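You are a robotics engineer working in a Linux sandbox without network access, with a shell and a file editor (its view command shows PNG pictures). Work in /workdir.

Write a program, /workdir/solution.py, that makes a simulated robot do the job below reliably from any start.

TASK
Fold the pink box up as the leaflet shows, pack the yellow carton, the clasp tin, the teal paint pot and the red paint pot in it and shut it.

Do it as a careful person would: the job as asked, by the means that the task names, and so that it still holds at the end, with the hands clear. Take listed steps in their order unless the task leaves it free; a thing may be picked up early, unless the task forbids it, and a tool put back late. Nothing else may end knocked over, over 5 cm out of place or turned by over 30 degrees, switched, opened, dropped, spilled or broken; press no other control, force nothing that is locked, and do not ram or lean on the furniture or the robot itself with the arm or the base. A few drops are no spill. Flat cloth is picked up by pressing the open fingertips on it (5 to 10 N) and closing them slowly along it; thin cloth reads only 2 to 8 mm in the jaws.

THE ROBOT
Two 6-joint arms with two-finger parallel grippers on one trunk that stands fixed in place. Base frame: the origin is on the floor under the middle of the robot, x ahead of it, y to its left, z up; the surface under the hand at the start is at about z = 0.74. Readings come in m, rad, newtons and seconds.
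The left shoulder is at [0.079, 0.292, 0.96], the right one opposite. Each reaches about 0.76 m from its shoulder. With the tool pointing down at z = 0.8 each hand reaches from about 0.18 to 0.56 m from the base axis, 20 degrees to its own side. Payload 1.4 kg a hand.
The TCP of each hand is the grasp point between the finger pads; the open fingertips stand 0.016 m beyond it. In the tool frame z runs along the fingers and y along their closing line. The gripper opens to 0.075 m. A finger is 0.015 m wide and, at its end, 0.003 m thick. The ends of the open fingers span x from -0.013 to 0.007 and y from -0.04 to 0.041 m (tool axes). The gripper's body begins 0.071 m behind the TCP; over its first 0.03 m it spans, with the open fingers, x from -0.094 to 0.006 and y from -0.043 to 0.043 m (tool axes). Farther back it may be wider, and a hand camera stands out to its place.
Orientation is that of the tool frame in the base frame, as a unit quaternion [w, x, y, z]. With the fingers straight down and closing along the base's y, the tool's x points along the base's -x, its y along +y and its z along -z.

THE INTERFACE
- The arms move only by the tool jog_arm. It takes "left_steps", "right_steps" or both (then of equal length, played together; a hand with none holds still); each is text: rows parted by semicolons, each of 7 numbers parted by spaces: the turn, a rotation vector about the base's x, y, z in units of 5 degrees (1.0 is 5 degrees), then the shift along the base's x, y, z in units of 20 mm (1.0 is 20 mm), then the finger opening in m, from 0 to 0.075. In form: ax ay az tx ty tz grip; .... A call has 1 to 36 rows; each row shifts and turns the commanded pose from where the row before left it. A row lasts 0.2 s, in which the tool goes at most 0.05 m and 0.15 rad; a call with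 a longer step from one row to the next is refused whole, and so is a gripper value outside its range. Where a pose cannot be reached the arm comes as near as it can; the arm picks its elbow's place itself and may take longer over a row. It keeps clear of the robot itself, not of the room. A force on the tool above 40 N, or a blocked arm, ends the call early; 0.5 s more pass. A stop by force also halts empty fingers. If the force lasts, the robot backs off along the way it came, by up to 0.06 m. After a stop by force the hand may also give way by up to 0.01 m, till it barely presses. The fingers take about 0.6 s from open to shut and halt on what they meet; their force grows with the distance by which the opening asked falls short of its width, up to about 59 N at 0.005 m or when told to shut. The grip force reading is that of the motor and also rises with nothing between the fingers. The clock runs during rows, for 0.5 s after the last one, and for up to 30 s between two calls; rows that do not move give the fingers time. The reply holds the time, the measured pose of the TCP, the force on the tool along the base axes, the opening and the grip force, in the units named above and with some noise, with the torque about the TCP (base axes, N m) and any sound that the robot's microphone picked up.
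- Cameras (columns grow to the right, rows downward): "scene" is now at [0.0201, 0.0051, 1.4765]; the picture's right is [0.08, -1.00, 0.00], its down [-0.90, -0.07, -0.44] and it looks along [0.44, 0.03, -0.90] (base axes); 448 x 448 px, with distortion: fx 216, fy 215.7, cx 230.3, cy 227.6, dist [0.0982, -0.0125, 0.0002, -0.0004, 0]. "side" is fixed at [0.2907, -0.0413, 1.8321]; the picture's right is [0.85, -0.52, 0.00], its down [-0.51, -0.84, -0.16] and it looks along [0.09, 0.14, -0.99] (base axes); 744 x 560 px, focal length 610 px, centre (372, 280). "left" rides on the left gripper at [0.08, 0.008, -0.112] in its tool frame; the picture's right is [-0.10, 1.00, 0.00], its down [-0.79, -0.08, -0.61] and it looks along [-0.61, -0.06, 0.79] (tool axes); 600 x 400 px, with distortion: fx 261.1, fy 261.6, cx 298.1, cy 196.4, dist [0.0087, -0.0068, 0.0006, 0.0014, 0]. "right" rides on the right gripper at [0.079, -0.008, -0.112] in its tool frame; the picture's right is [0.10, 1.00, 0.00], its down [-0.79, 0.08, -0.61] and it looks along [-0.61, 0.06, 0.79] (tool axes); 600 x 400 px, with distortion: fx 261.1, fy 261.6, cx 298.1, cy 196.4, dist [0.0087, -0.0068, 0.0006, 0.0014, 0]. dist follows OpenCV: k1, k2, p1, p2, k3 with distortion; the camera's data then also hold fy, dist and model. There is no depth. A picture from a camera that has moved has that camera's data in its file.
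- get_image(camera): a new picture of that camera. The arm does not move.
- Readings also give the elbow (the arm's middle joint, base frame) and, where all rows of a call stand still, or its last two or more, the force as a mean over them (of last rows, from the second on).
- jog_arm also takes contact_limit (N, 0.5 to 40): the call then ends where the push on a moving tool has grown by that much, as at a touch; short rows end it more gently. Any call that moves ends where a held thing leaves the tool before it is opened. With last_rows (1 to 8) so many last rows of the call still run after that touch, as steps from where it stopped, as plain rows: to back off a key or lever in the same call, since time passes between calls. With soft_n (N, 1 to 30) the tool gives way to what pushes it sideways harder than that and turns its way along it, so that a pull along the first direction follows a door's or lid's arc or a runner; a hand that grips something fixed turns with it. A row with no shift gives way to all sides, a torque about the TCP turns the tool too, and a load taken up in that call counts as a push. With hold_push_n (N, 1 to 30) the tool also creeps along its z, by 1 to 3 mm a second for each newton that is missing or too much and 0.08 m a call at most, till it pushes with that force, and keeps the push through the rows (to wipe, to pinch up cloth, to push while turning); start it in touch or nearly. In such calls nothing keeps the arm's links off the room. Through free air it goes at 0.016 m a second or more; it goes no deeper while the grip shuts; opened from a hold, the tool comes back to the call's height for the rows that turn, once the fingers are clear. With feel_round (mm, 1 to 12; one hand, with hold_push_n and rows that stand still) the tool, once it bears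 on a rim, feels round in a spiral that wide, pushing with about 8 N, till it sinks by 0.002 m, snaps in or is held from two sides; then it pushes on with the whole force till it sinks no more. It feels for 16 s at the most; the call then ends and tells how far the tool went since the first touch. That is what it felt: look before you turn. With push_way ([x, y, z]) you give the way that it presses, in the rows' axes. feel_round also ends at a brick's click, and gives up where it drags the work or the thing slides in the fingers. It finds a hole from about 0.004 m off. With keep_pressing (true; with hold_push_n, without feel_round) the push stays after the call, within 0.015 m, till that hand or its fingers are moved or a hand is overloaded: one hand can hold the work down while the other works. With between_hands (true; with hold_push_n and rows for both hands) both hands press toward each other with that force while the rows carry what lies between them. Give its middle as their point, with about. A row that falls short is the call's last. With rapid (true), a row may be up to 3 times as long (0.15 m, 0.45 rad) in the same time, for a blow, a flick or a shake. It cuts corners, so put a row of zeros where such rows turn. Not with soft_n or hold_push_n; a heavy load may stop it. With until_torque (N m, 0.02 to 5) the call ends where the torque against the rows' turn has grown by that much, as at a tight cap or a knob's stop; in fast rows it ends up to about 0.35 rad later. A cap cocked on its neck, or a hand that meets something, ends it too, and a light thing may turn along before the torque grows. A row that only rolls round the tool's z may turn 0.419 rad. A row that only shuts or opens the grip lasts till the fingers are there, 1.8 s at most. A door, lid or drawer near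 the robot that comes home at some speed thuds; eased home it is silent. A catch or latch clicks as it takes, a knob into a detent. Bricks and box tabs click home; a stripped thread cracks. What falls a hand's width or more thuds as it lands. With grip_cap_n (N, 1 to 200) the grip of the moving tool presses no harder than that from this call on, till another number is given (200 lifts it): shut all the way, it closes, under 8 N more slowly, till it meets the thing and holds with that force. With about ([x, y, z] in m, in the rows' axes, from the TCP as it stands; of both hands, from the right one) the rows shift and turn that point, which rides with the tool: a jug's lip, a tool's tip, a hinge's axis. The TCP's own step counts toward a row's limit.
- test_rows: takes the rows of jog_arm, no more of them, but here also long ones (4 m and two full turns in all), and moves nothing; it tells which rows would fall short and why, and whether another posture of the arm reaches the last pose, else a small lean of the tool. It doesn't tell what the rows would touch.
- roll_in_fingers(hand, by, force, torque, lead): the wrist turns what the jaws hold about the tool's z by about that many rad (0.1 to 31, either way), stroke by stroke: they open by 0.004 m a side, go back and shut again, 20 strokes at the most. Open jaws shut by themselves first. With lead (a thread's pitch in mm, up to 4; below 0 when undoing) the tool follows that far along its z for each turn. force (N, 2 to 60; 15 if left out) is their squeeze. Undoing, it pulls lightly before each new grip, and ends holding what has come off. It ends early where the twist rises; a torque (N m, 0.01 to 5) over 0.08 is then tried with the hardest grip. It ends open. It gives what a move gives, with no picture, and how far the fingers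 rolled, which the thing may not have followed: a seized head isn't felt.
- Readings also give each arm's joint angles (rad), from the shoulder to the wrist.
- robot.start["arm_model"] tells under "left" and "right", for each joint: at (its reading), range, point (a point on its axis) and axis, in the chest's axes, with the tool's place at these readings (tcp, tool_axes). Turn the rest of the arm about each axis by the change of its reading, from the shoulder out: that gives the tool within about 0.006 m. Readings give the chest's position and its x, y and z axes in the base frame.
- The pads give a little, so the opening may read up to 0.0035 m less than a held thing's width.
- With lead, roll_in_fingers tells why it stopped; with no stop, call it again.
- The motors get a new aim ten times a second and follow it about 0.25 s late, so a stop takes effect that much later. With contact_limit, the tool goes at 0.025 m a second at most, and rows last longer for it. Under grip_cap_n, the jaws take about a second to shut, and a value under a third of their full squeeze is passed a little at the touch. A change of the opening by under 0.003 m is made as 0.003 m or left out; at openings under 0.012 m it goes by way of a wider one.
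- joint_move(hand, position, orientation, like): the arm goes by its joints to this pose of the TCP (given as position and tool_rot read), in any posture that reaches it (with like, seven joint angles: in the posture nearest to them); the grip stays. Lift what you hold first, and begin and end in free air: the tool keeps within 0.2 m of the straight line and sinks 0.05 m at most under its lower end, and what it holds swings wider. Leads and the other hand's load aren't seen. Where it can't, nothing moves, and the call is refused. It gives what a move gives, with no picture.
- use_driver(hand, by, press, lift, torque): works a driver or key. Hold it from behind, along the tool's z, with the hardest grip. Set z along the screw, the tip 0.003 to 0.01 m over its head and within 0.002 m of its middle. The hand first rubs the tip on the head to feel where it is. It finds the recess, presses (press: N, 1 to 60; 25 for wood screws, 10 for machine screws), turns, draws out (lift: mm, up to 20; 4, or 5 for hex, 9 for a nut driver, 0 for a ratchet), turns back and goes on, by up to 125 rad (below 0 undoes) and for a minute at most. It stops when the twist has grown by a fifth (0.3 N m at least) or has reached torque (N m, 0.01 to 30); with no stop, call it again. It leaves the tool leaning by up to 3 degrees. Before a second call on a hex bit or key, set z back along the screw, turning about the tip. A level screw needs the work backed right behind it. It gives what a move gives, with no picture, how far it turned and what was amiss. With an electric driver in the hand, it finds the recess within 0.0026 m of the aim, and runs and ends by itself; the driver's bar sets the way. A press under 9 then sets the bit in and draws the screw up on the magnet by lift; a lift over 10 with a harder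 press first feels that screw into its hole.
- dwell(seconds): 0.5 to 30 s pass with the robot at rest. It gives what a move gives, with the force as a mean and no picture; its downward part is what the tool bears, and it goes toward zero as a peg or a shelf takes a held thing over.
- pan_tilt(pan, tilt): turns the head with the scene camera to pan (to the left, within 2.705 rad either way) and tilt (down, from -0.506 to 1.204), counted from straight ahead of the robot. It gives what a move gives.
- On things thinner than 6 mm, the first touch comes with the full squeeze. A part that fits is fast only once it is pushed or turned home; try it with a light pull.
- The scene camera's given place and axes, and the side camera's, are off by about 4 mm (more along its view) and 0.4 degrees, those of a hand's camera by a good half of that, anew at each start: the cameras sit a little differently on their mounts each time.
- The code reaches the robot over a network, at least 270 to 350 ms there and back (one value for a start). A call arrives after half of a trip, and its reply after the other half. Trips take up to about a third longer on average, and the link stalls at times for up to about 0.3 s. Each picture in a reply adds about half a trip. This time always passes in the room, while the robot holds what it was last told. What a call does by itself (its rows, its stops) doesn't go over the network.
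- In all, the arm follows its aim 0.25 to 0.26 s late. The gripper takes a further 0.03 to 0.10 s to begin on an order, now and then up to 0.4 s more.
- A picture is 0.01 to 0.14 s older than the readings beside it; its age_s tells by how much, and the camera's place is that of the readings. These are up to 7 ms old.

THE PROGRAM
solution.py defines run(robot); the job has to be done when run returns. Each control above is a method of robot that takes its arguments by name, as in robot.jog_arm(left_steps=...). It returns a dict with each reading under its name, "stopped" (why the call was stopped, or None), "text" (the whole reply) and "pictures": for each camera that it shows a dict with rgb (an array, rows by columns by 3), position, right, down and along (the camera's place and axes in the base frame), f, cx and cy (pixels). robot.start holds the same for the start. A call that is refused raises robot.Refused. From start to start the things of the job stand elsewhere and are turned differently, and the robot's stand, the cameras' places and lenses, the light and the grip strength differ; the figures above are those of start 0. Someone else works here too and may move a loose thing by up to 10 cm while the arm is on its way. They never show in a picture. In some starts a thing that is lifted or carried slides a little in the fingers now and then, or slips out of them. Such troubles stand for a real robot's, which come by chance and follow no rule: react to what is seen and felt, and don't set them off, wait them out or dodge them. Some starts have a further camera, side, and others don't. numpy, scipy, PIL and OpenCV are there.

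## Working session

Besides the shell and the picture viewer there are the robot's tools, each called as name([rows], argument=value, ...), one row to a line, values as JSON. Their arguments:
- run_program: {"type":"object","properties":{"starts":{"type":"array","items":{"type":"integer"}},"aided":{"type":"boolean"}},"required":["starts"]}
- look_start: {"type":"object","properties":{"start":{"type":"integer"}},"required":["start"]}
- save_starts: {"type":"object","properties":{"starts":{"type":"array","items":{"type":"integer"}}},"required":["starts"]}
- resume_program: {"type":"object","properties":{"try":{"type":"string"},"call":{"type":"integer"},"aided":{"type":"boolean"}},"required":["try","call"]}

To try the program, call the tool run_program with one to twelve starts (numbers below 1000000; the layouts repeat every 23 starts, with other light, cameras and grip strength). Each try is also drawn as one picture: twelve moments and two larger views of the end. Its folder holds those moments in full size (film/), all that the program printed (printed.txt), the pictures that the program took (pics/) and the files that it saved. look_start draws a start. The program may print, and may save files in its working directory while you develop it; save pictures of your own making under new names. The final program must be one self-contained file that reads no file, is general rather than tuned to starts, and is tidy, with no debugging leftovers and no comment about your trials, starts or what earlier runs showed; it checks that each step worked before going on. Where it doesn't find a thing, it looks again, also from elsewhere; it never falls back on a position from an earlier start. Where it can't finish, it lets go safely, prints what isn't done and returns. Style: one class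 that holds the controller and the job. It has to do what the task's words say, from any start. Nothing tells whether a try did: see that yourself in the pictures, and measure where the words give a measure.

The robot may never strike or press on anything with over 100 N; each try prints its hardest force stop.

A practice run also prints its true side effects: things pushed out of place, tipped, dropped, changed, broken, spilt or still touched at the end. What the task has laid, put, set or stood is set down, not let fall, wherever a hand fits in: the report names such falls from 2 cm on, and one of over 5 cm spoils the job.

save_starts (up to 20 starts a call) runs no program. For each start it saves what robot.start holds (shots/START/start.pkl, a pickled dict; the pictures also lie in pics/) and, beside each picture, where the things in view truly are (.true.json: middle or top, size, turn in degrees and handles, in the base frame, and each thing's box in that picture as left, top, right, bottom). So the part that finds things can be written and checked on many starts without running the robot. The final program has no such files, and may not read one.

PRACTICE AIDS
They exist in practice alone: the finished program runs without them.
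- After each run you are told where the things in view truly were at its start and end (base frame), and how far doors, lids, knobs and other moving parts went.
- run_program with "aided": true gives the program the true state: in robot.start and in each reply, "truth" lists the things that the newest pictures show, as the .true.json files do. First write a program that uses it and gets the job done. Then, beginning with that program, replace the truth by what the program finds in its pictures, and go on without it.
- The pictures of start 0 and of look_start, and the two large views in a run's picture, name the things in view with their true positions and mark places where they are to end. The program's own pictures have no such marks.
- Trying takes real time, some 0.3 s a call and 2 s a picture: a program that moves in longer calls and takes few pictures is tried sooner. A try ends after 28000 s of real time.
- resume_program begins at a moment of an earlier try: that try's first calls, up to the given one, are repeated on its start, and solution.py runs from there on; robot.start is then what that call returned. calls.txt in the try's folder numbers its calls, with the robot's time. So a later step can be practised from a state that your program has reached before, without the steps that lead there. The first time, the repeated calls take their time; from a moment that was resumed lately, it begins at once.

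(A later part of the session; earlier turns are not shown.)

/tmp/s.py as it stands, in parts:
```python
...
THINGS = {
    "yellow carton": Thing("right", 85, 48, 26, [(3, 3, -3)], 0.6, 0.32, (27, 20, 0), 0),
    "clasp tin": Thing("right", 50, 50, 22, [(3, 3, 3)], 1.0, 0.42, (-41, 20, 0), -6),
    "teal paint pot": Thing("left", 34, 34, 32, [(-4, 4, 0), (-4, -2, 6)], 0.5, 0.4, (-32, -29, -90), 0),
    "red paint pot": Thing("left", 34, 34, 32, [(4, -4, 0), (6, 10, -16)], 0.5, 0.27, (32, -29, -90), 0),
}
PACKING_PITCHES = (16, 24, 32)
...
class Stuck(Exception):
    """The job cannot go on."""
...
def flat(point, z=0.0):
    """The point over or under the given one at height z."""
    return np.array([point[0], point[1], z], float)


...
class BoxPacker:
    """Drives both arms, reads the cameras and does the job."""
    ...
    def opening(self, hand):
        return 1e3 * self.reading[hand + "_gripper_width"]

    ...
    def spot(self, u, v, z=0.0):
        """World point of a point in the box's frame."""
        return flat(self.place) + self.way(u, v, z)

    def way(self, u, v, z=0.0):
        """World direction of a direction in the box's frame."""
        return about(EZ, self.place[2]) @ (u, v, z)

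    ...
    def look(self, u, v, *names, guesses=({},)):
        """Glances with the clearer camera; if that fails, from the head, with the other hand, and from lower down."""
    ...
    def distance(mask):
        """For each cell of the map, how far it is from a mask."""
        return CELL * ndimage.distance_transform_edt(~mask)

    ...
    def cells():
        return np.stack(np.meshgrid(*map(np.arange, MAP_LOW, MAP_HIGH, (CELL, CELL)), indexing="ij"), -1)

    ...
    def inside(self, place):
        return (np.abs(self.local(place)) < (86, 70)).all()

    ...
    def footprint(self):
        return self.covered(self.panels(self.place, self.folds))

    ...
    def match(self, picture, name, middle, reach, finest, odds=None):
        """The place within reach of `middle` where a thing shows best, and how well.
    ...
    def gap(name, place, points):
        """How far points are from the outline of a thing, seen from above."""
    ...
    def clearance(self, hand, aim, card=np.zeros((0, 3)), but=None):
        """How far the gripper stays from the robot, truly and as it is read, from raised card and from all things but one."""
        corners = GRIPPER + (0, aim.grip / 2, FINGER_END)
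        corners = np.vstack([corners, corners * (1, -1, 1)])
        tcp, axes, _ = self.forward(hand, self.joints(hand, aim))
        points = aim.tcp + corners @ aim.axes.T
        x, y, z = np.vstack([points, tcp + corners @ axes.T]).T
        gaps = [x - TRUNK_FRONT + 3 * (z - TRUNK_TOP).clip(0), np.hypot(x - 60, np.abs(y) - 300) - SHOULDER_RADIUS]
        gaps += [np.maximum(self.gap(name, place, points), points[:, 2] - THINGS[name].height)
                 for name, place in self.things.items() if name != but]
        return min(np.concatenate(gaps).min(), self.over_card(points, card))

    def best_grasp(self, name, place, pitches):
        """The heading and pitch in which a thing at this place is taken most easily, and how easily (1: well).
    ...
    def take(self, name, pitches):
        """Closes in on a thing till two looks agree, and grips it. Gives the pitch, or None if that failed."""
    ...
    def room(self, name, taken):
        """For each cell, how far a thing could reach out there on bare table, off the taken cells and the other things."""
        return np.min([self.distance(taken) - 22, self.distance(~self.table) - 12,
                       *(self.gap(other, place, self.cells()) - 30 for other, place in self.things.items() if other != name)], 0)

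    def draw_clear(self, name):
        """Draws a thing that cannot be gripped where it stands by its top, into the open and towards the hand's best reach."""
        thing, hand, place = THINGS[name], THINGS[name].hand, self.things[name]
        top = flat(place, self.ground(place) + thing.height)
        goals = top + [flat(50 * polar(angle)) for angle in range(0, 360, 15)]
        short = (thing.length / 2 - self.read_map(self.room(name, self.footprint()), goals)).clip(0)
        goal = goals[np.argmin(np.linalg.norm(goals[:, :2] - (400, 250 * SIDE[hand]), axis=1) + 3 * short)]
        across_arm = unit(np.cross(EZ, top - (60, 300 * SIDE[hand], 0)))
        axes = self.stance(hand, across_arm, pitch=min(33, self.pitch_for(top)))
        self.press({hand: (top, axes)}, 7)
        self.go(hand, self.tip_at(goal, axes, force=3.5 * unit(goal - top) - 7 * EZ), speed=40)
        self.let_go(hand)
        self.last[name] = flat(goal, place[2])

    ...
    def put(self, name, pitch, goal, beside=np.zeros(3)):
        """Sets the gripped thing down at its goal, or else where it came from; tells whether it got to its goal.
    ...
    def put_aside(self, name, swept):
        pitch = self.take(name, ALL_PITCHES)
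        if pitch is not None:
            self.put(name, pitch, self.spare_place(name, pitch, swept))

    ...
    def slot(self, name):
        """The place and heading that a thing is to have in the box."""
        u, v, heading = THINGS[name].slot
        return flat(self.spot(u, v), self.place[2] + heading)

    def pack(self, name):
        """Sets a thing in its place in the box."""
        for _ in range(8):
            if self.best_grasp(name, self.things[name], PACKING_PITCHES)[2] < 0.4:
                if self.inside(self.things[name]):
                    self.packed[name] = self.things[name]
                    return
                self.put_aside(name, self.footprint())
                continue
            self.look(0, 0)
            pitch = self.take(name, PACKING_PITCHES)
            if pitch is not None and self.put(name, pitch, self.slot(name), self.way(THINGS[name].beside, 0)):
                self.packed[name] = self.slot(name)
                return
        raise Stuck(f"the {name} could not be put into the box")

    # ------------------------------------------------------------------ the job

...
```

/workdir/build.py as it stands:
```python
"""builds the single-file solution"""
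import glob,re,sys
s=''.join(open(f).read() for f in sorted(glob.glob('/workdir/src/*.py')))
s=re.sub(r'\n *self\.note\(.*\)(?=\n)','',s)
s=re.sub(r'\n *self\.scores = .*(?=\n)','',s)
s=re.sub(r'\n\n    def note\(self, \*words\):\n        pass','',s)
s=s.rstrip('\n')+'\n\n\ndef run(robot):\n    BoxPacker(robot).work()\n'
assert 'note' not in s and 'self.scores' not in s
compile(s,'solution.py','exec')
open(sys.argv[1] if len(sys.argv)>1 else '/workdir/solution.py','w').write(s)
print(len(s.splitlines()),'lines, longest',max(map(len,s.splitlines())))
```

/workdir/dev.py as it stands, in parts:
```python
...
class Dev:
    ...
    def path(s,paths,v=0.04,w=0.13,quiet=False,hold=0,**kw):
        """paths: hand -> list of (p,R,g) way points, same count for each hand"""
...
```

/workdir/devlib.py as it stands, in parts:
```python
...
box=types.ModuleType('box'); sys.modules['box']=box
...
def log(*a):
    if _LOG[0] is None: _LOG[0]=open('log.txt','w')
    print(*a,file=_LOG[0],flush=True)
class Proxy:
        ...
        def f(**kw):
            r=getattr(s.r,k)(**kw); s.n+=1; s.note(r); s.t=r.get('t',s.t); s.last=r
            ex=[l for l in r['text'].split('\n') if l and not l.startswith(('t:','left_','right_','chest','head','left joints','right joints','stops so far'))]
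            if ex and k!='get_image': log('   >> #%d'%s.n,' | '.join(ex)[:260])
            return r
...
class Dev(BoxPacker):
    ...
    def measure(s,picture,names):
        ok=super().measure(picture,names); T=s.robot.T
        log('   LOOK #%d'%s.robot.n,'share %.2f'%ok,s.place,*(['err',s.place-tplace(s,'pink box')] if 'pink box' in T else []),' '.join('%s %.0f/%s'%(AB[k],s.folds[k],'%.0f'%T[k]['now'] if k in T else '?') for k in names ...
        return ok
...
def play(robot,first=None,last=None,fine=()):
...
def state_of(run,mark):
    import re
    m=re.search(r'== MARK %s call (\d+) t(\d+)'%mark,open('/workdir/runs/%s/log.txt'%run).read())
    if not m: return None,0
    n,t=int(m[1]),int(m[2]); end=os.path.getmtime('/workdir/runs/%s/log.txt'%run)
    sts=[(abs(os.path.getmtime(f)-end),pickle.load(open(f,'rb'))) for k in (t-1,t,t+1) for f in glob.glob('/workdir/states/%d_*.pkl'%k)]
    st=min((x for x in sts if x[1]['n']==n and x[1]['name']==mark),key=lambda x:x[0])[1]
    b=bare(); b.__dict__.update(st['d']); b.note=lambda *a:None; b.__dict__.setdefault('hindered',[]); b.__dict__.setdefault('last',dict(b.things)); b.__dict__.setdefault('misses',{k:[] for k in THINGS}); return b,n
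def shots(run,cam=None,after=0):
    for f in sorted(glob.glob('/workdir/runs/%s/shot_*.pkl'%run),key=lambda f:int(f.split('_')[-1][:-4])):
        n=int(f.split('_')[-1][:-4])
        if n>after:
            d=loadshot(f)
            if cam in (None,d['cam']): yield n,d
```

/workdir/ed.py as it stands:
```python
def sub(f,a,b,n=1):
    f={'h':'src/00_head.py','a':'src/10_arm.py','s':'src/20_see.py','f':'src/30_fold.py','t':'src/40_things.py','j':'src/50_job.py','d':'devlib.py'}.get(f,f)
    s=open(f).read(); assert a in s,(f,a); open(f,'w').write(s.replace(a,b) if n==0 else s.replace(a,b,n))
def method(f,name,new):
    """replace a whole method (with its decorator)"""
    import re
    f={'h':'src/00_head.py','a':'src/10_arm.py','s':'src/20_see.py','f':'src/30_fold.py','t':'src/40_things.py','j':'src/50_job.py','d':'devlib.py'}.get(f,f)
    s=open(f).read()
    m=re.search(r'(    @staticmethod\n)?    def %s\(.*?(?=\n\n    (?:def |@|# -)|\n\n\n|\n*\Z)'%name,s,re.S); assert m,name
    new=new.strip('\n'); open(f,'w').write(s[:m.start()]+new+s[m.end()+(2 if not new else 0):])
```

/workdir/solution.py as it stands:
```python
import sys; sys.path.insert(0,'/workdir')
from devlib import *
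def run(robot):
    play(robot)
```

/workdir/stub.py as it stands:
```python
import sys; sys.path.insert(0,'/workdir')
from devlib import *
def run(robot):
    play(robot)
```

```bash
cd /workdir && cat > e2.py <<'E'
from ed import *
sub('t','"""How far the gripper stays from the robot, truly and as it is read, from raised card and from all things but one."""','"""How far the gripper stays from the robot (truly and as read), from raised card and from all things but one."""')
sub('t','''        return np.min([self.distance(taken) - 22, self.distance(~self.table) - 12,
                       *(self.gap(other, place, self.cells()) - 30 for other, place in self.things.items() if other != name)], 0)
''','''        gaps = [self.gap(other, place, self.cells()) - 30 for other, place in self.things.items() if other != name]
        return np.min([self.distance(taken) - 22, self.distance(~self.table) - 12, *gaps], 0)
''')
sub('t','"""Draws a thing that cannot be gripped where it stands by its top, into the open and towards the hand\'s best reach."""','"""Draws a thing that cannot be gripped where it stands by its top, into the open and into better reach."""')
E
PYTHONPATH=/workdir python e2.py && python build.py /tmp/s.py; cp stub.py solution.py; grep -n "MARK" runs/083_start102/log.txt runs/083_start104/log.txt runs/083_start103/log.txt runs/083_start109/log.txt | cut -c1-90; for r in 060_start60 068_start83 068_start85; do grep -n "roll_front.*STOP" runs/$r/log.txt | cut -c1-260; done
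```

```text
1749 lines, longest 125
runs/083_start102/log.txt:24:== MARK survey call 44 t84  | 364 107 1 y-62 t0
runs/083_start102/log.txt:52:== MARK clear_the_way call 72 t126  | 364 107 1 y-62 t0
runs/083_start102/log.txt:72:== MARK lay_blank call 92 t166  | 367 40 2 y-89 t0
runs/083_start102/log.txt:132:== MARK fold_sides call 152 t294 LS=73 RS=81 RFE=-9 RBE=-9 |
runs/083_start102/log.txt:187:== MARK fold_ears call 207 t389 LS=71 RS=78 LFE=80 RFE=78 LB
runs/083_start102/log.txt:233:== MARK fold_front call 252 t463 LS=89 RS=89 LFE=90 RFE=90 L
runs/083_start102/log.txt:305:== MARK fold_wings call 324 t594 LS=90 RS=89 LFE=90 RFE=90 L
runs/083_start102/log.txt:336:== MARK fold_flap call 355 t657 LS=90 RS=89 LBE=87 RBE=85 WT
runs/083_start104/log.txt:24:== MARK survey call 44 t84  | 491 -89 1 y-29 t0
runs/083_start103/log.txt:26:== MARK survey call 47 t89  | 401 -45 1 y-85 t0
runs/083_start103/log.txt:72:== MARK clear_the_way call 93 t156  | 401 -45 1 y-85 t0
runs/083_start103/log.txt:81:== MARK lay_blank call 102 t175  | 385 -37 2 y-90 t0
runs/083_start103/log.txt:130:== MARK fold_sides call 151 t281 LS=80 RS=76 LFE=-6 RFE=-5 L
runs/083_start103/log.txt:182:== MARK fold_ears call 203 t371 LS=77 RS=72 LFE=78 RFE=78 LB
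runs/083_start103/log.txt:231:== MARK fold_front call 251 t451 LS=89 RS=89 LFE=90 RFE=90 L
runs/083_start103/log.txt:310:== MARK fold_wings call 330 t588 LS=90 RS=89 LBE=85 RBE=86 W
runs/083_start103/log.txt:343:== MARK fold_flap call 363 t655 LS=90 RS=89 LBE=85 RBE=86 WT
runs/083_start103/log.txt:430:== MARK pack_all call 453 t830 LS=90 RS=89 LFE=90 RFE=90 LBE
runs/083_start103/log.txt:462:== MARK close call 483 t888 RS=90 RBE=89 FW=89 WT=82 IW=97 B
runs/083_start109/log.txt:24:== MARK survey call 44 t88  | 431 -88 1 y-88 t0
runs/083_start109/log.txt:64:== MARK clear_the_way call 84 t150  | 431 -88 1 y-88 t0
runs/083_start109/log.txt:74:== MARK lay_blank call 94 t171  | 381 -43 2 y-89 t0
runs/083_start109/log.txt:122:== MARK fold_sides call 142 t278 LS=81 RS=71 LFE=-9 LBE=-9 |
runs/083_start109/log.txt:174:== MARK fold_ears call 194 t371 LS=78 RS=68 LFE=78 RFE=79 LB
runs/083_start109/log.txt:303:== MARK fold_front call 313 t571 LS=89 RS=89 LFE=90 RFE=90 L
runs/083_start109/log.txt:374:== MARK fold_wings call 384 t703 LS=90 RS=89 LBE=86 RBE=86 W
runs/083_start109/log.txt:406:== MARK fold_flap call 416 t771 LS=90 RS=89 LBE=86 RBE=86 WT
runs/083_start109/log.txt:494:== MARK pack_all call 506 t928 LS=90 RS=89 LFE=90 RFE=90 LBE
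runs/083_start109/log.txt:524:== MARK close call 534 t984 RS=89 RFE=90 RBE=89 FW=89 WT=80 
184:#205 t410 travel<roll_front<fold_front STOP r tip [  22.4 -179.6   51.7] err [ 0.4 -0.7 11.4] F [0 0 3] w0  | 376 -32 2 y-45 t0
201:#220 t445 travel<roll_front<fold_front STOP r tip [  21.5 -178.7   51.5] err [-0.5  0.3 11.3] F [ 0 -1  2] w0  | 376 -31 2 y-45 t0
218:#235 t481 travel<roll_front<fold_front STOP r tip [  22.2 -178.3   52.5] err [ 0.2  0.6 12.2] F [-1 -1  1] w0  | 376 -32 2 y-45 t0
205:#224 t428 roll_front<fold_front<attempt STOP r tip [ 39.  -41.7  36.5] err [0.5 3.5 0.5] F [-2 -6 16] w39  | 416 -32 1 y-44 t0
208:#226 t430 roll_front<fold_front<attempt STOP r tip [ 39.1 -41.7  37.6] err [-0.   0.1 -0. ] F [ 0 -3 17] w38  | 417 -32 1 y-44 t0
211:#228 t433 roll_front<fold_front<attempt STOP r tip [ 39.1 -42.3  38. ] err [ 0.1  0.8 -0.1] F [ 1 -1 18] w37  | 417 -32 1 y-43 t0
248:#265 t494 roll_front<fold_front<attempt STOP r tip [ 39.  -46.9  38.4] err [0.5 3.8 0.5] F [ 0 -3 16] w38  | 423 6 1 y-43 t0
251:#267 t497 roll_front<fold_front<attempt STOP r tip [ 39.1 -47.1  39.4] err [ 0.1  0.3 -0.1] F [ 1 -2 18] w37  | 423 6 1 y-43 t0
254:#269 t499 roll_front<fold_front<attempt STOP r tip [ 38.8 -47.1  40.2] err [-0.1  0.1 -0.1] F [ 0 -5 17] w36  | 423 6 1 y-43 t0
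317:#327 t590 roll_front<fold_front<attempt STOP r tip [ 37.1 -16.8  56.4] err [0.1 0.1 0.1] F [-1 -6 19] w40  | 431 15 1 y-44 t0
320:#329 t593 roll_front<fold_front<attempt STOP r tip [ 37.6 -19.2  51.2] err [ 0.1  0.2 -0.1] F [-1 -5 19] w29  | 431 15 1 y-44 t0
323:#331 t595 roll_front<fold_front<attempt STOP r tip [ 38.2 -18.7  49.2] err [0.4 0.1 0. ] F [ 0 -1 18] w29  | 431 15 1 y-44 t0
403:#398 t698 roll_front<fold_front<attempt STOP r tip [ 39.  -21.   40.2] err [-0.1  0.6  0.2] F [ 0 -5 14] w34  | 446 33 1 y-45 t0
406:#400 t701 roll_front<fold_front<attempt STOP r tip [ 39.5 -18.7  40.8] err [0.7 0.7 0.1] F [-1 -4 16] w34  | 446 33 1 y-45 t0
```

resume_program(try="083_start102", call=355, aided=true)

```text
start 102: the program ran to its end; ended at 924 s after 143 calls; force stops 0; side effects: none; picture: runs/084_start102/film.png
truly, at the start (base frame, m): pink box middle [0.364, 0.107, 0.741], turned -62.0 degrees; yellow carton middle [0.516, -0.107, 0.753], turned 5.0 degrees; pink box inside top [0.366, 0.108, 0.743], turned -62.0 degrees; clasp tin middle [0.355, -0.149, 0.751], turned 8.0 degrees; teal paint pot middle [0.207, 0.249, 0.756], turned 67.0 degrees; red paint pot middle [0.314, 0.336, 0.756], turned -92.0 degrees; pink box right front ear middle [0.33, -0.034, 0.741], turned to -0.0 degrees (shut 90.0, open 0.0); pink box inner wall middle [0.236, 0.04, 0.741], turned to 0.0 degrees (shut 90.0, open 0.0); pink box wall top middle [0.258, 0.052, 0.741], turned to -0.0 degrees (shut 90.0, open 0.0); pink box front wall middle [0.281, 0.064, 0.741], turned to -0.0 degrees (shut 90.0, open 0.0); pink box left side middle [0.314, 0.204, 0.741], turned to 0.0 degrees (shut 90.0, open 0.0); pink box right side middle [0.415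, 0.011, 0.741], turned to 0.0 degrees (shut 90.0, open 0.0); pink box left back ear middle [0.397, 0.247, 0.741], turned to 0.0 degrees (shut 90.0, open 0.0); pink box left front ear middle [0.228, 0.159, 0.741], turned to -0.0 degrees (shut 90.0, open 0.0); pink box back wall middle [0.448, 0.151, 0.741], turned to -0.0 degrees (shut 90.0, open 0.0); pink box left lid wing middle [0.483, 0.282, 0.741], turned to 0.0 degrees (shut 90.0, open 0.0)
truly, at the end (base frame, m): pink box middle [0.397, 0.115, 0.741], turned -179.0 degrees; yellow carton middle [0.372, 0.098, 0.756], turned 1.0 degrees; pink box inside top [0.397, 0.113, 0.743], turned -179.0 degrees; clasp tin middle [0.442, 0.098, 0.754], turned -37.0 degrees; teal paint pot middle [0.43, 0.147, 0.759], turned 53.0 degrees; red paint pot middle [0.364, 0.147, 0.759], turned 135.0 degrees; pink box wall top middle [0.396, 0.184, 0.787], turned to 80.9 degrees (shut 90.0, open 0.0); pink box lid flap middle [0.396, 0.175, 0.771], turned to 87.7 degrees (shut 90.0, open 0.0); pink box right lid wing middle [0.318, 0.11, 0.771], turned to 98.8 degrees (shut 90.0, open 0.0); pink box front wall middle [0.396, 0.187, 0.764], turned to 89.4 degrees (shut 90.0, open 0.0); pink box right side middle [0.31, 0.114, 0.764], turned to 89.3 degrees (shut 90.0, open 0.0); pink box inner wall middle [0.396, 0.18, 0.765], turned to 98.1 degrees (shut 90.0, open 0.0); pink box lid middle [0.397, 0.108, 0.788], turned to 91.6 degrees (shut 90.0, open 0.0); green clay dish middle [0.24, 0.476, 0.751], turned -90.0 degrees; stepped side panel middle [0.45, 0.482, 0.854], turned -90.0 degrees; pink box left front ear middle [0.454, 0.184, 0.764], turned to 89.6 degrees (shut 90.0, open 0.0)
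truly, parts that move: pink box right front ear turns from 90 (shut) to 0 (open) degrees: -0 at the start, -26.8 to 149.5 on the way, 89.6 at the end; pink box inner wall turns from 90 (shut) to 0 (open) degrees: 0 at the start, 0 to 108 on the way, 98.1 at the end; pink box wall top turns from 90 (shut) to 0 (open) degrees: -0 at the start, -0 to 98.4 on the way, 80.9 at the end; pink box front wall turns from 90 (shut) to 0 (open) degrees: -0 at the start, -0 to 90.7 on the way, 89.4 at the end; pink box left side turns from 90 (shut) to 0 (open) degrees: 0 at the start, 0 to 137.1 on the way, 89.6 at the end; pink box right side turns from 90 (shut) to 0 (open) degrees: 0 at the start, -0.1 to 146.1 on the way, 89.3 at the end; pink box left back ear turns from 90 (shut) to 0 (open) degrees: 0 at the start, -4 to 167 on the way, 89.3 at the end; pink box left front ear turns from 90 (shut) to 0 (open) degrees: -0 at the start, -4 to 152.6 on the way, 89.6 at the end
pack_all#461 close#490 t924
```

resume_program(try="083_start104", call=44, aided=true)

```text
start 104: the program ran to its end; ended at 949 s after 462 calls; force stops 0; side effects: none; picture: runs/085_start104/film.png
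truly, at the start (base frame, m): pink box middle [0.491, -0.089, 0.741], turned -29.0 degrees; yellow carton middle [0.289, -0.225, 0.753], turned 3.0 degrees; pink box inside top [0.492, -0.088, 0.743], turned -29.0 degrees; clasp tin middle [0.264, -0.104, 0.751], turned -89.0 degrees; teal paint pot middle [0.383, 0.337, 0.756], turned -53.0 degrees; red paint pot middle [0.405, 0.197, 0.756], turned -18.0 degrees; pink box left front ear middle [0.349, -0.12, 0.741], turned to -0.0 degrees (shut 90.0, open 0.0); pink box left back ear middle [0.442, 0.046, 0.741], turned to 0.0 degrees (shut 90.0, open 0.0); pink box left side middle [0.396, -0.036, 0.741], turned to 0.0 degrees (shut 90.0, open 0.0); pink box wall top middle [0.432, -0.194, 0.741], turned to -0.0 degrees (shut 90.0, open 0.0); pink box inner wall middle [0.419, -0.216, 0.741], turned to 0.0 degrees (shut 90.0, open 0.0); pink box front wall middle [0.445, -0.171, 0.741], turned to -0.0 degrees (shut 90.0, open 0.0); pink box left lid wing middle [0.497, 0.121, 0.741], turned to 0.0 degrees (shut 90.0, open 0.0); pink box back wall middle [0.537, -0.007, 0.741], turned to -0.0 degrees (shut 90.0, open 0.0); pink box lid middle [0.581, 0.07, 0.741], turned to 0.0 degrees (shut 90.0, open 0.0); pink box right front ear middle [0.538, -0.227, 0.741], turned to -0.0 degrees (shut 90.0, open 0.0)
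truly, at the end (base frame, m): pink box middle [0.403, 0.069, 0.741], turned -180.0 degrees; yellow carton middle [0.378, 0.052, 0.756], turned 1.0 degrees; pink box inside top [0.403, 0.068, 0.743], turned -180.0 degrees; clasp tin middle [0.448, 0.051, 0.754], turned -134.0 degrees; teal paint pot middle [0.436, 0.104, 0.759], turned -157.0 degrees; red paint pot middle [0.372, 0.102, 0.759], turned -92.0 degrees; pink box right front ear middle [0.344, 0.137, 0.764], turned to 89.6 degrees (shut 90.0, open 0.0); green clay dish middle [0.24, 0.426, 0.751], turned -90.0 degrees; pink box wall top middle [0.402, 0.138, 0.787], turned to 81.5 degrees (shut 90.0, open 0.0); stepped side panel middle [0.45, 0.432, 0.854], turned -90.0 degrees; pink box front wall middle [0.402, 0.141, 0.764], turned to 89.4 degrees (shut 90.0, open 0.0); price tag middle [0.325, 0.47, 0.765], turned -90.0 degrees; pink box inner wall middle [0.402, 0.134, 0.765], turned to 97.4 degrees (shut 90.0, open 0.0); pink box lid flap middle [0.402, 0.13, 0.762], turned to 85.7 degrees (shut 90.0, open 0.0); pink box right side middle [0.316, 0.069, 0.764], turned to 89.6 degrees (shut 90.0, open 0.0); pink box right lid wing middle [0.324, 0.065, 0.766], turned to 99.7 degrees (shut 90.0, open 0.0)
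truly, parts that move: pink box left front ear turns from 90 (shut) to 0 (open) degrees: -0 at the start, -25 to 148.7 on the way, 89.6 at the end; pink box left back ear turns from 90 (shut) to 0 (open) degrees: 0 at the start, -25 to 166.5 on the way, 89.5 at the end; pink box left side turns from 90 (shut) to 0 (open) degrees: 0 at the start, 0 to 145.3 on the way, 89.6 at the end; pink box wall top turns from 90 (shut) to 0 (open) degrees: -0 at the start, -0.1 to 98.3 on the way, 81.5 at the end; pink box inner wall turns from 90 (shut) to 0 (open) degrees: 0 at the start, 0 to 107.1 on the way, 97.4 at the end; pink box front wall turns from 90 (shut) to 0 (open) degrees: -0 at the start, -0 to 90.7 on the way, 89.4 at the end; pink box left lid wing turns from 90 (shut) to 0 (open) degrees: 0 at the start, -0.2 to 172 on the way, 99.8 at the end; pink box back wall turns from 90 (shut) to 0 (open) degrees: -0 at the start, -0 to 90.5 on the way, 88.6 at the end
clear_the_way#103 lay_blank#130 fold_sides#185 fold_ears#239 fold_front#286 fold_wings#355 fold_flap#388 pack_all#470 close#498 t949
```

```bash
cd /workdir; grep -h "MARK\|>>\|note\|TROUBLE" runs/084_start102/log.txt | cut -c1-170 | head -40; grep -h "MARK\|>>\|note\|TROUBLE" runs/085_start104/log.txt | cut -c1-170 | head -60
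```

```text
   note seen yellow carton [ 558.5 -259.5    0. ] 0.53 15.51 T [ 555. -257.    0.]
   note seen yellow carton [ 559.5 -259.5    0. ] 0.8 1.0 T [ 555. -257.    0.]
   note seen clasp tin [ 330.  -247.5    0. ] 0.74 13.95 T [ 328. -243.   -7.]
   note seen clasp tin [ 330.5 -247.5    0. ] 0.69 0.5 T [ 328. -243.   -7.]
   note seen teal paint pot [207. 247.   0.] 0.71 8.51 T [207. 249.  67.]
   note seen teal paint pot [208.  247.5   0. ] 0.8 1.12 T [207. 249.  67.]
   note seen teal paint pot [344. 236.   0.] 0.77 4.47 T [341. 235.  67.]
   note seen teal paint pot [343. 233.   0.] 0.76 3.16 T [341. 235.  67.]
   note seen teal paint pot [344.  235.5   0. ] 0.78 2.69 T [341. 235.  67.]
   note seen red paint pot [316. 334.   0.] 0.8 8.02 T [314. 336. -92.]
   note seen red paint pot [315.5 333.5   0. ] 0.78 0.71 T [314. 336. -92.]
   note showing 0.71 0.59 0.77 0.53
== MARK pack_all call 461 t853 LS=90 RS=89 LFE=90 LBE=87 RBE=85 FW=89 WT=81 IW=98 BW=14 RW=99 | 396 104 1 y180 t0
   note showing 0.30 0.47 0.19 0.18
== MARK close call 490 t911 RS=89 LFE=90 RBE=89 FW=89 WT=81 IW=98 BW=87 LID=92 RW=99 FL=88 | 397 115 1 y-179 t0
   note seen red paint pot [400.5 201.    0. ] 0.81 10.97 T [405. 197. -18.]
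   note seen red paint pot [400.5 201.5   0. ] 0.82 0.5 T [405. 197. -18.]
   note seen yellow carton [ 268.5 -170.5    1. ] 0.79 57.03 T [ 270. -173.    0.]
   note seen yellow carton [ 268.5 -170.     0. ] 0.76 0.5 T [ 270. -173.    0.]
   >> #63 right hand out of reach, approached as far as the arm can: row 4 (row 4: the arm would meet the robot's body; short by 0.009 m and 0.0 rad)
   note seen yellow carton [ 266. -169.    2.] 0.79 11.28 T [ 270. -173.    0.]
   note seen yellow carton [ 266. -169.    1.] 0.75 0.0 T [ 270. -173.    0.]
   note seen clasp tin [ 260.5 -100.     0. ] 0.59 9.96 T [ 264. -104.  -89.]
   note seen clasp tin [259.5 -99.    0. ] 0.58 1.41 T [ 264. -104.  -89.]
== MARK clear_the_way call 103 t185  | 491 -89 1 y-29 t0
== MARK lay_blank call 130 t244  | 378 -7 2 y-89 t0
== MARK fold_sides call 185 t357 LS=80 RS=83 LFE=-8 RFE=-22 LBE=-8 RBE=-22 | 377 -4 1 y-90 t0
== MARK fold_ears call 239 t452 LS=77 RS=80 LFE=78 RFE=80 LBE=88 RBE=86 | 377 -3 1 y-90 t0
   >> #272 stopped in row 3 (right hand): the held thing left the tool; the commanded pose is now the measured one
   >> #280 heard: click, click
== MARK fold_front call 286 t533 LS=89 RS=89 LFE=90 RFE=90 LBE=88 RBE=86 FW=89 WT=81 IW=98 | 419 5 1 y-45 t0
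== MARK fold_wings call 355 t661 LS=90 RS=89 LBE=87 RBE=85 FW=89 WT=81 IW=98 BW=14 LW=100 | 364 -3 1 y-90 t0
== MARK fold_flap call 388 t730 LS=90 RS=89 LBE=87 RBE=85 WT=81 BW=14 LW=100 RW=100 FL=55 | 401 59 1 y180 t0
   note seen yellow carton [ 344.  -380.5    0. ] 0.73 7.91 T [ 345. -381.    0.]
   note seen yellow carton [ 343.5 -380.     0. ] 0.7 0.71 T [ 345. -381.    0.]
   note seen clasp tin [ 329.5 -284.     0. ] 0.68 7.07 T [ 332. -286. -134.]
   note seen clasp tin [ 330. -284.    0.] 0.68 0.5 T [ 332. -286. -134.]
   note seen teal paint pot [378.5 342.    0. ] 0.78 10.0 T [383. 337. -53.]
   note seen teal paint pot [378.5 342.5   0. ] 0.79 0.5 T [383. 337. -53.]
   note seen red paint pot [404.5 268.5   0. ] 0.81 10.77 T [408. 263.  -3.]
   note seen red paint pot [404.5 267.    0. ] 0.82 1.5 T [408. 263.  -3.]
   note showing 0.53 0.54 0.73 0.39
== MARK pack_all call 470 t881 LS=90 RS=89 LFE=90 RFE=90 LBE=87 RBE=85 FW=89 WT=81 IW=98 BW=14 | 401 59 1 y180 t0
   >> #489 stopped in row 3 (left hand): the held thing left the tool; the commanded pose is now the measured one
   note showing 0.31 0.47 0.18 0.16
== MARK close call 498 t937 RS=90 RFE=90 RBE=91 FW=89 WT=82 IW=97 BW=89 LID=94 RW=100 FL=86 | 403 69 1 y-180 t0
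```

```bash
cd /workdir && ls runs/083_start103 | head -20 | tr '\n' ' '; cat runs/083_start103/printed.txt | cut -c1-300; cat > t_drop.py <<'E'
import sys; sys.path.insert(0,'/workdir')
from devlib import *
import devlib
DROPS={}
class D2(Dev):
    def bring(s,name,pitch,goal,beside=np.zeros(3)):
        if name in DROPS and s.inside(goal):
            u,v,h=DROPS.pop(name); hand=THINGS[name].hand
            g=flat(s.spot(u,v),goal[2]+h)
            go=s.go
            def first_only(hand,*aims,**k):
                s.go=go
                go(hand,*aims,**k)
                go(hand,aims[-1]._replace(grip=THINGS[name].width+12)); go(hand,aims[-1]._replace(grip=0),grip_cap_n=18)
                log('   note DROPPED',name,s.opening(hand)); return False
            s.go=first_only
            r=super().bring(name,pitch,g,np.zeros(3)); del s.go
            return r
        return super().bring(name,pitch,goal,beside)
def run(robot):
    DROPS.update({'yellow carton':(0,175,20),'clasp tin':(-118,230,0),'teal paint pot':(20,-25,0),'red paint pot':(10,-110,0)})
    devlib.Dev=D2
    play(robot)
E
cp t_drop.py solution.py
```

```text
calls.txt film film.png log.txt pics printed.txt shot_004.pkl shot_009.pkl shot_011.pkl shot_013.pkl shot_015.pkl shot_017.pkl shot_020.pkl shot_022.pkl shot_024.pkl shot_027.pkl shot_029.pkl shot_031.pkl shot_033.pkl shot_035.pkl survey#47 clear_the_way#93 lay_blank#102 fold_sides#151 fold_ears#203 fold_front#251 fold_wings#330 fold_flap#363 pack_all#453 close#483 t900
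```

resume_program(try="083_start103", call=363, aided=true)

```text
start 103: the program ran to its end; ended at 1304 s after 217 calls; force stops 0; side effects: kit blanks was dropped, not set down; yellow carton was let fall 8 cm into its place; picture: runs/086_start103/film.png
truly, at the start (base frame, m): pink box middle [0.401, -0.045, 0.741], turned -85.0 degrees; yellow carton middle [0.39, -0.256, 0.753], turned 164.0 degrees; pink box inside top [0.402, -0.045, 0.743], turned -85.0 degrees; clasp tin middle [0.626, -0.236, 0.751], turned -83.0 degrees; teal paint pot middle [0.258, 0.203, 0.756], turned -8.0 degrees; red paint pot middle [0.453, 0.166, 0.756], turned 67.0 degrees; pink box left front ear middle [0.295, 0.056, 0.741], turned to -0.0 degrees (shut 90.0, open 0.0); pink box left side middle [0.392, 0.064, 0.741], turned to 0.0 degrees (shut 90.0, open 0.0); pink box right front ear middle [0.313, -0.162, 0.741], turned to -0.0 degrees (shut 90.0, open 0.0); pink box front wall middle [0.307, -0.053, 0.741], turned to -0.0 degrees (shut 90.0, open 0.0); pink box wall top middle [0.281, -0.055, 0.741], turned to -0.0 degrees (shut 90.0, open 0.0); pink box inner wall middle [0.255, -0.057, 0.741], turned to 0.0 degrees (shut 90.0, open 0.0); pink box left back ear middle [0.485, 0.071, 0.741], turned to 0.0 degrees (shut 90.0, open 0.0); pink box right side middle [0.41, -0.154, 0.741], turned to 0.0 degrees (shut 90.0, open 0.0); pink box back wall middle [0.494, -0.037, 0.741], turned to -0.0 degrees (shut 90.0, open 0.0); pink box right back ear middle [0.503, -0.146, 0.741], turned to 0.0 degrees (shut 90.0, open 0.0)
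truly, at the end (base frame, m): pink box middle [0.404, 0.028, 0.76], turned -180.0 degrees; yellow carton middle [0.404, -0.143, 0.756], turned -159.0 degrees; pink box inside top [0.404, 0.026, 0.761], turned -180.0 degrees; clasp tin middle [0.552, -0.319, 0.751], turned -83.0 degrees; teal paint pot middle [0.258, 0.203, 0.756], turned -8.0 degrees; red paint pot middle [0.447, 0.23, 0.756], turned 66.0 degrees; green clay dish middle [0.29, 0.376, 0.751], turned -90.0 degrees; pink box right lid wing middle [0.325, -0.156, 0.758], turned to 99.0 degrees (shut 90.0, open 0.0); pink box right front ear middle [0.346, 0.088, 0.8], turned to 89.6 degrees (shut 90.0, open 0.0); pink box lid flap middle [0.405, -0.23, 0.756], turned to 52.9 degrees (shut 90.0, open 0.0); price tag middle [0.375, 0.42, 0.765], turned -90.0 degrees; pink box wall top middle [0.404, 0.082, 0.822], turned to 81.7 degrees (shut 90.0, open 0.0); stepped side panel middle [0.5, 0.382, 0.854], turned -90.0 degrees; pink box front wall middle [0.404, 0.091, 0.8], turned to 89.4 degrees (shut 90.0, open 0.0); pink clay dish middle [0.29, 0.464, 0.751], turned -90.0 degrees; pink box inner wall middle [0.404, 0.084, 0.8], turned to 97.3 degrees (shut 90.0, open 0.0)
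truly, parts that move: pink box left front ear turns from 90 (shut) to 0 (open) degrees: -0 at the start, -20.7 to 147.4 on the way, 89.6 at the end; pink box left side turns from 90 (shut) to 0 (open) degrees: 0 at the start, 0 to 143.7 on the way, 89.7 at the end; pink box right front ear turns from 90 (shut) to 0 (open) degrees: -0 at the start, -18 to 149.1 on the way, 89.6 at the end; pink box front wall turns from 90 (shut) to 0 (open) degrees: -0 at the start, -0 to 90.7 on the way, 89.4 at the end; pink box wall top turns from 90 (shut) to 0 (open) degrees: -0 at the start, -0 to 98.1 on the way, 81.7 at the end; pink box inner wall turns from 90 (shut) to 0 (open) degrees: 0 at the start, 0 to 109.2 on the way, 97.3 at the end; pink box left back ear turns from 90 (shut) to 0 (open) degrees: 0 at the start, -20.7 to 162.9 on the way, 84.6 at the end; pink box right side turns from 90 (shut) to 0 (open) degrees: 0 at the start, 0 to 143.1 on the way, 88.7 at the end
Trouble: the yellow carton could not be put into the box
Trouble: not all of the things can be seen
Trouble: not all of the things can be seen
FAIL#580 pack_all: Stuck('gave up') t1304
```

View /workdir/runs/086_start103/film.png

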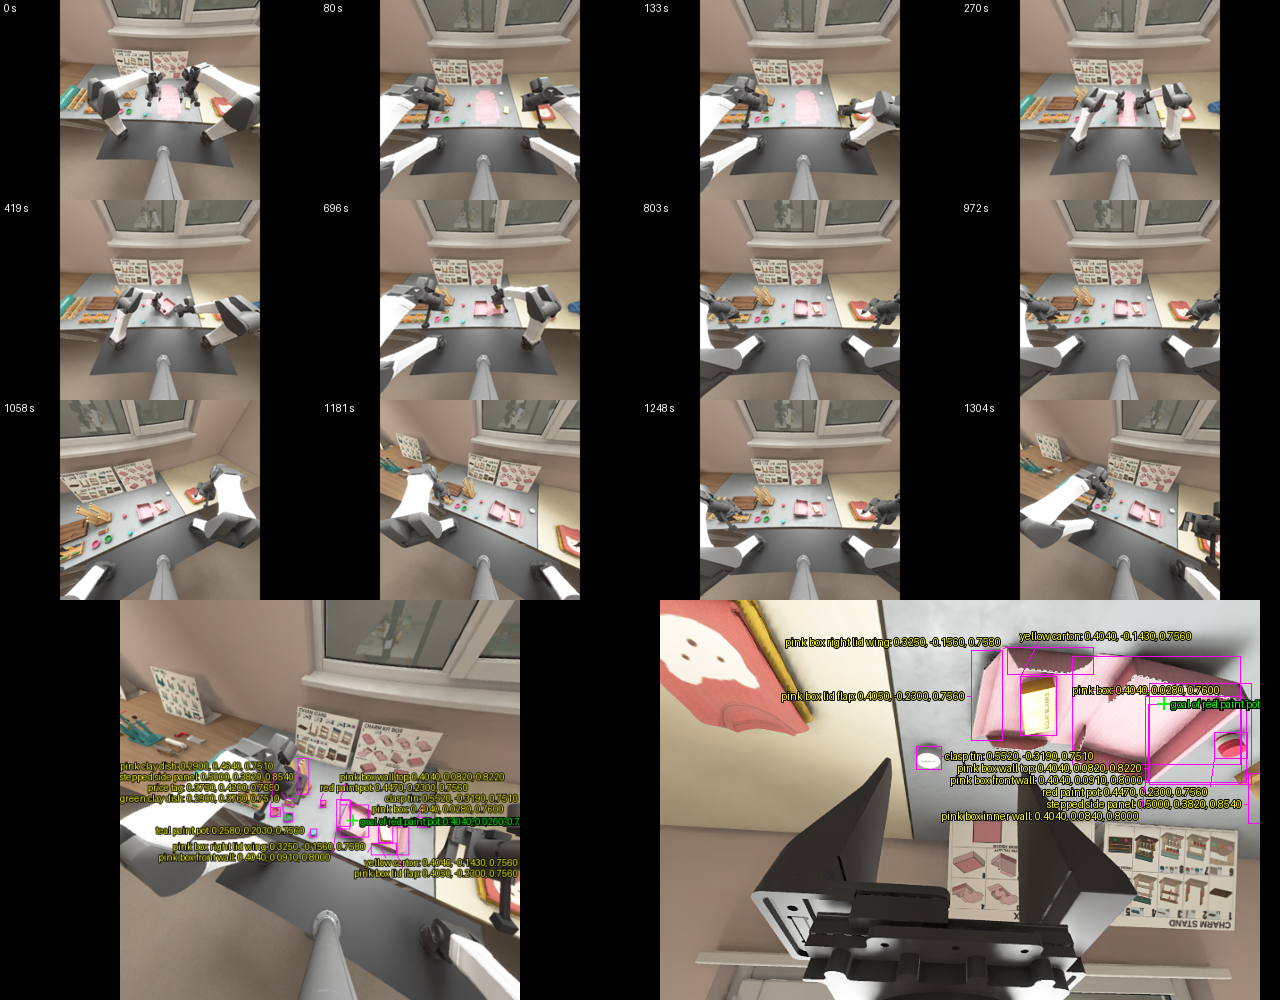

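```bash
cd /workdir && grep -h "LOOK\|MARK\|>>\|note\|TROUBLE" runs/086_start103/log.txt | cut -c1-170 | head -50
```

```text
   LOOK #370 share 0.78 [ 401.    31.7 -180.6] err [  -4.     2.7 -359.6] 
   note seen yellow carton [ 331.5 -405.    -1. ] 0.61 4.92 T [ 338. -402.  179.]
   note seen yellow carton [ 331.  -404.5    0. ] 0.61 0.71 T [ 338. -402.  179.]
   note DROPPED yellow carton 0.0
   LOOK #390 share 0.61 [ 403.8   25.5 -183. ] err [-0.2 -2.5 -3. ] 
   note seen yellow carton [ 388.3 -148.6   17. ] 0.36 9.43 T [ 404. -143. -159.]
   note seen yellow carton [ 387.3 -153.6   13. ] 0.33 5.1 T [ 404. -143. -159.]
   note head yellow carton [ 394.3 -140.6   17. ] 0.37 T [ 404. -143. -159.]
   LOOK #403 share 0.61 [ 404.1   26.1 -183. ] err [ 0.1 -1.9 -3. ] 
   note seen yellow carton [ 388.3 -148.6   17. ] 0.36 10.0 T [ 404. -143. -159.]
   note seen yellow carton [ 387.3 -152.1   15. ] 0.33 3.64 T [ 404. -143. -159.]
   note head yellow carton [245.  23.  12.] 0.31 T [ 404. -143. -159.]
   note seen yellow carton [243.5   9.5   0. ] 0.36 13.58 T [ 404. -143. -159.]
   note head yellow carton [333.8 -79.1 -68. ] 0.3 T [ 404. -143. -159.]
   LOOK #425 share 0.61 [ 403.5   26.1 -182.8] err [-0.5 -1.9 -2.8] 
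   note seen yellow carton [348.8 -99.6 -60. ] 0.32 25.4 T [ 404. -143. -159.]
   note head yellow carton [244.5  -3.   -7. ] 0.29 T [ 404. -143. -159.]
   LOOK #436 share 0.61 [ 404.    26.2 -183. ] err [ 0.  -1.8 -3. ] 
   note seen yellow carton [243.5   4.5   2. ] 0.27 7.57 T [ 404. -143. -159.]
   note head yellow carton [244.5  47.   11. ] 0.29 T [ 404. -143. -159.]
   note seen yellow carton [243.  31.   1.] 0.37 16.07 T [ 404. -143. -159.]
   note head yellow carton [353.5  49.5  52. ] 0.26 T [ 404. -143. -159.]
   note head yellow carton [ 358.8 -175.1    1. ] 0.37 T [ 404. -143. -159.]
   note seen yellow carton [ 363.3 -182.1    0. ] 0.39 8.32 T [ 404. -143. -159.]
   note seen yellow carton [ 366.8 -185.6   -5. ] 0.34 4.95 T [ 404. -143. -159.]
   note head yellow carton [ 248.3 -176.6   11. ] 0.3 T [ 404. -143. -159.]
   TROUBLE #470 Stuck('the yellow carton could not be put into the box') ['attempt', 'pack_all', 'pack']
   note head yellow carton [ 248.3 -176.6   11. ] 0.3 T [ 404. -143. -159.]
   note seen yellow carton [ 242.8 -179.6    1. ] 0.31 6.26 T [ 404. -143. -159.]
   note head yellow carton [ 248.8 -148.1    0. ] 0.29 T [ 404. -143. -159.]
   note seen yellow carton [ 243.3 -137.1   -1. ] 0.34 12.3 T [ 404. -143. -159.]
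   note head yellow carton [ 248.3 -107.1  -20. ] 0.28 T [ 404. -143. -159.]
   note seen yellow carton [242.8 -74.6   1. ] 0.33 32.96 T [ 404. -143. -159.]
   note head yellow carton [ 352.3 -190.1   49. ] 0.26 T [ 404. -143. -159.]
   note head yellow carton [ 345.8 -162.6   74. ] 0.36 T [ 404. -143. -159.]
   note seen yellow carton [ 343.8 -200.1   90. ] 0.36 37.55 T [ 404. -143. -159.]
   note head yellow carton [ 351.8 -190.1   49. ] 0.26 T [ 404. -143. -159.]
   note head yellow carton [244.5 -26.    6. ] 0.27 T [ 404. -143. -159.]
   note head yellow carton [ 348.8 -190.1   55. ] 0.26 T [ 404. -143. -159.]
   TROUBLE #524 Stuck('not all of the things can be seen') ['attempt', 'pack_all', 'pack', 'put_aside', 'take', 'seek_things']
   note head yellow carton [ 351.8 -190.1   49. ] 0.26 T [ 404. -143. -159.]
   note head yellow carton [244. -26.   6.] 0.27 T [ 404. -143. -159.]
   note head yellow carton [ 349.8 -189.1   51. ] 0.27 T [ 404. -143. -159.]
   note seen yellow carton [ 343.8 -199.6   87. ] 0.36 12.09 T [ 404. -143. -159.]
   note head yellow carton [243.  -26.5  30. ] 0.25 T [ 404. -143. -159.]
   note head yellow carton [244. -26.   6.] 0.27 T [ 404. -143. -159.]
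   note seen yellow carton [243.5 -17.    2. ] 0.35 9.01 T [ 404. -143. -159.]
   note head yellow carton [353.5  50.5  53. ] 0.25 T [ 404. -143. -159.]
   note head yellow carton [490. 374.  -2.] 0.25 T [ 404. -143. -159.]
   note head yellow carton [ 343.3 -102.1  -87. ] 0.27 T [ 404. -143. -159.]
```

```bash
cd /workdir && python - <<'E'
import re
s=open('src/20_see.py').read()
for n in ('measure','glance','look','viewpoint','overview'):
    m=re.search(r'    def %s\(.*?(?=\n\n    (?:def |@|# -)|\Z)'%n,s,re.S); print(m[0],'\n')
E
python - <<'E'
import sys; sys.path.insert(0,'/workdir')
from devlib import *
b,n=state_of('083_start103','fold_flap')
for k,d in shots('086_start103',after=380):
    if k in (390,403):
        b.place=d['place'].copy(); b.folds=dict(d['folds'])
        r=BoxPacker.measure(b,d['pic'],('back wall',)); print(k,r,b.place,b.folds['back wall'])
        bw=b.folds['back wall']
    if 390<k<400 and d['cam']=='right':
        for a in (14,bw,0):
            b.folds['back wall']=a
            print(k,a,b.match(d['pic'],'yellow carton',np.array([394,-140,17.]),18,1.3))
E
```

```text
    def measure(self, picture, names):
        """Updates the box's place and the named folds from a picture; gives the share of its edges that show."""
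        for reaches in (20, 12, 8, 5, 3), (5, 3):
            self.place = self.fit(picture, place=(8, 3), reaches=reaches)[1]
            for name in names:
                self.folds[name] = max(range(-4, 125, 4), key=lambda angle: (
                    self.support(picture, {**self.folds, name: angle})[0] - abs(angle - self.folds[name]) / 100))
        _, self.place, self.folds, _, _ = self.fit(picture, place=(4, 2), folds=dict.fromkeys(names, 4), reaches=(4, 3))
        return self.support(picture, self.folds)[1] 

    def glance(self, hand, u, v, names=(), guesses=({},), height=270.0):
        """Looks at the box from over one of its points; updates its place and the named folds if the model fits.

        `guesses` are the folds from which the search begins. Gives the picture, or None if it does not fit.
        """
        place, folds = self.place.copy(), dict(self.folds)
        with suppress(Stuck):
            self.travel({hand: self.viewpoint(hand, self.spot(u, v), height)}, over=125 if len(guesses) < 2 else 230)
        picture, fits = self.shoot(hand), [(0.55, place, folds)]
        for guess in guesses:
            self.place, self.folds = place.copy(), {**folds, **guess}
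            fits.append((self.measure(picture, names), self.place, self.folds))
        share, self.place, self.folds = max(fits, key=lambda fit: fit[0])
        return picture if share > 0.55 else None 

    def look(self, u, v, *names, guesses=({},)):
        """Glances with the clearer camera; if that fails, from the head, with the other hand, and from lower down."""
        for hand in SIDE:
            if self.aim[hand].force.any():
                self.let_go(hand, rise=90)
        best = "right" if self.glare["right"] < self.glare["left"] + 0.05 else "left"
        views = (best, 270), (best, 270), (OTHER[best], 270), (best, 225), (OTHER[best], 225)
        for attempt, (hand, height) in enumerate(views):
            if attempt == 1:
                self.find_box(self.overview())
            self.park(OTHER[hand])
            picture = self.glance(hand, u, v, names, guesses, height)
            if picture:
                return picture
        raise Stuck("the box does not look as it should") 

    def viewpoint(self, hand, point, height):
        """An aim from which the hand's camera sees a point of the table from above, clear of the fingers."""
        for pitch in range(-10, 41, 5):
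            axes = self.stance(hand, EY, pitch=pitch)
            eye = flat(point, height) - EX * height * np.tan(np.radians(pitch + 19))
            aim = Aim(eye - axes @ self.mount[hand][0], axes, 0.0, np.zeros(3))
            if self.slack(hand, aim) > 0.1:
                break
        return aim._replace(tcp=np.maximum(aim.tcp, (250, -np.inf, height - 140))) 

    def overview(self, pan=0.0):
        """A picture from the head with both arms out of its way."""
        self.park(*SIDE)
        self.swing_aside()
        self.reading = self.robot.pan_tilt(pan=pan, tilt=1.0)
        picture = self.shoot("scene")
        self.park(*SIDE)
        return picture 

390 0.65518266 [ 404.2   25.6 -181.9] 3.966093687149
393 14 (array([ 388.5, -148.5,   17. ]), np.float64(0.3596896171569824))
393 3.966093687149 (array([ 395. , -144.5,   21. ]), np.float64(0.5493195940621183))
393 0 (array([ 399.5, -143. ,   21. ]), np.float64(0.6514805660271676))
396 14 (array([ 387.5, -153.5,   13. ]), np.float64(0.3366745432217915))
396 3.966093687149 (array([ 395.5, -145.5,   21. ]), np.float64(0.5829919469480694))
396 0 (array([ 400.5, -143.5,   21. ]), np.float64(0.6850883503729972))
403 0.64713216 [ 404.3   26.  -181.7] 3.023296852369495
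```

```bash
cd /workdir && cat > e3.py <<'E'
from ed import *
method('t','pack','''
    def pack(self, name):
        """Sets a thing in its place in the box. One that has fallen into the box out of the hand's reach stays there."""
        for _ in range(8):
            self.look(0, 0, "back wall")
            if self.best_grasp(name, self.things[name], PACKING_PITCHES)[2] >= 0.4:
                pitch = self.take(name, PACKING_PITCHES)
                if pitch is not None and self.put(name, pitch, self.slot(name), self.way(THINGS[name].beside, 0)):
                    self.packed[name] = self.slot(name)
                    return
            elif self.inside(self.things[name]):
                self.packed[name] = self.things[name]
                return
            else:
                self.put_aside(name, self.footprint())
        raise Stuck(f"the {name} could not be put into the box")
''')
E
PYTHONPATH=/workdir python e3.py && python build.py /tmp/s.py; python - <<'E'
import sys; sys.path.insert(0,'/workdir')
from devlib import *
# how well is the back wall measured in the looks taken while packing?
for run in ('083_start98','083_start99','083_start105','083_start106','083_start110','083_start111','083_start123','083_start124'):
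    b,n=state_of(run,'fold_flap'); _,m=state_of(run,'pack_all'); o=[]
    for k,d in shots(run,after=n):
        if k>m: break
        if d['cam']!='scene' and d['pic']['eye'][2]>245 and abs(d['pic']['eye'][1]-b.place[1])<60:
            b.place=d['place'].copy(); b.folds=dict(d['folds'])
            r=BoxPacker.measure(b,d['pic'],('back wall',)); o.append('%.0f/%.0f(%.2f)'%(b.folds['back wall'],d['T']['back wall']['now'],r))
    print(run,*o)
E
```

```text
1749 lines, longest 125
083_start98 14/14(0.85) 124/14(0.23) 13/14(0.85) 13/14(0.83) 13/14(0.85) 13/14(0.85) 13/14(0.83)
083_start99 14/14(0.82) 14/14(0.83) 14/14(0.79) 14/14(0.83) 14/14(0.81)
083_start105 14/14(0.87) 14/14(0.84) 14/14(0.83) 14/14(0.84) 14/14(0.85)
083_start106 14/14(0.87) 14/14(0.87) 14/14(0.88) 14/14(0.87) 14/14(0.88)
083_start110 14/14(0.86) 14/14(0.84) 14/14(0.83) 15/14(0.82) 15/14(0.83)
083_start111 14/14(0.84) 14/14(0.87) 14/14(0.86) 14/14(0.86) 14/14(0.87)
083_start123 14/14(0.88) 14/14(0.85) 14/14(0.85) 14/14(0.85) 14/14(0.88)
083_start124 14/14(0.80) 14/14(0.81) 14/14(0.80) 14/14(0.79) 14/14(0.79)
```

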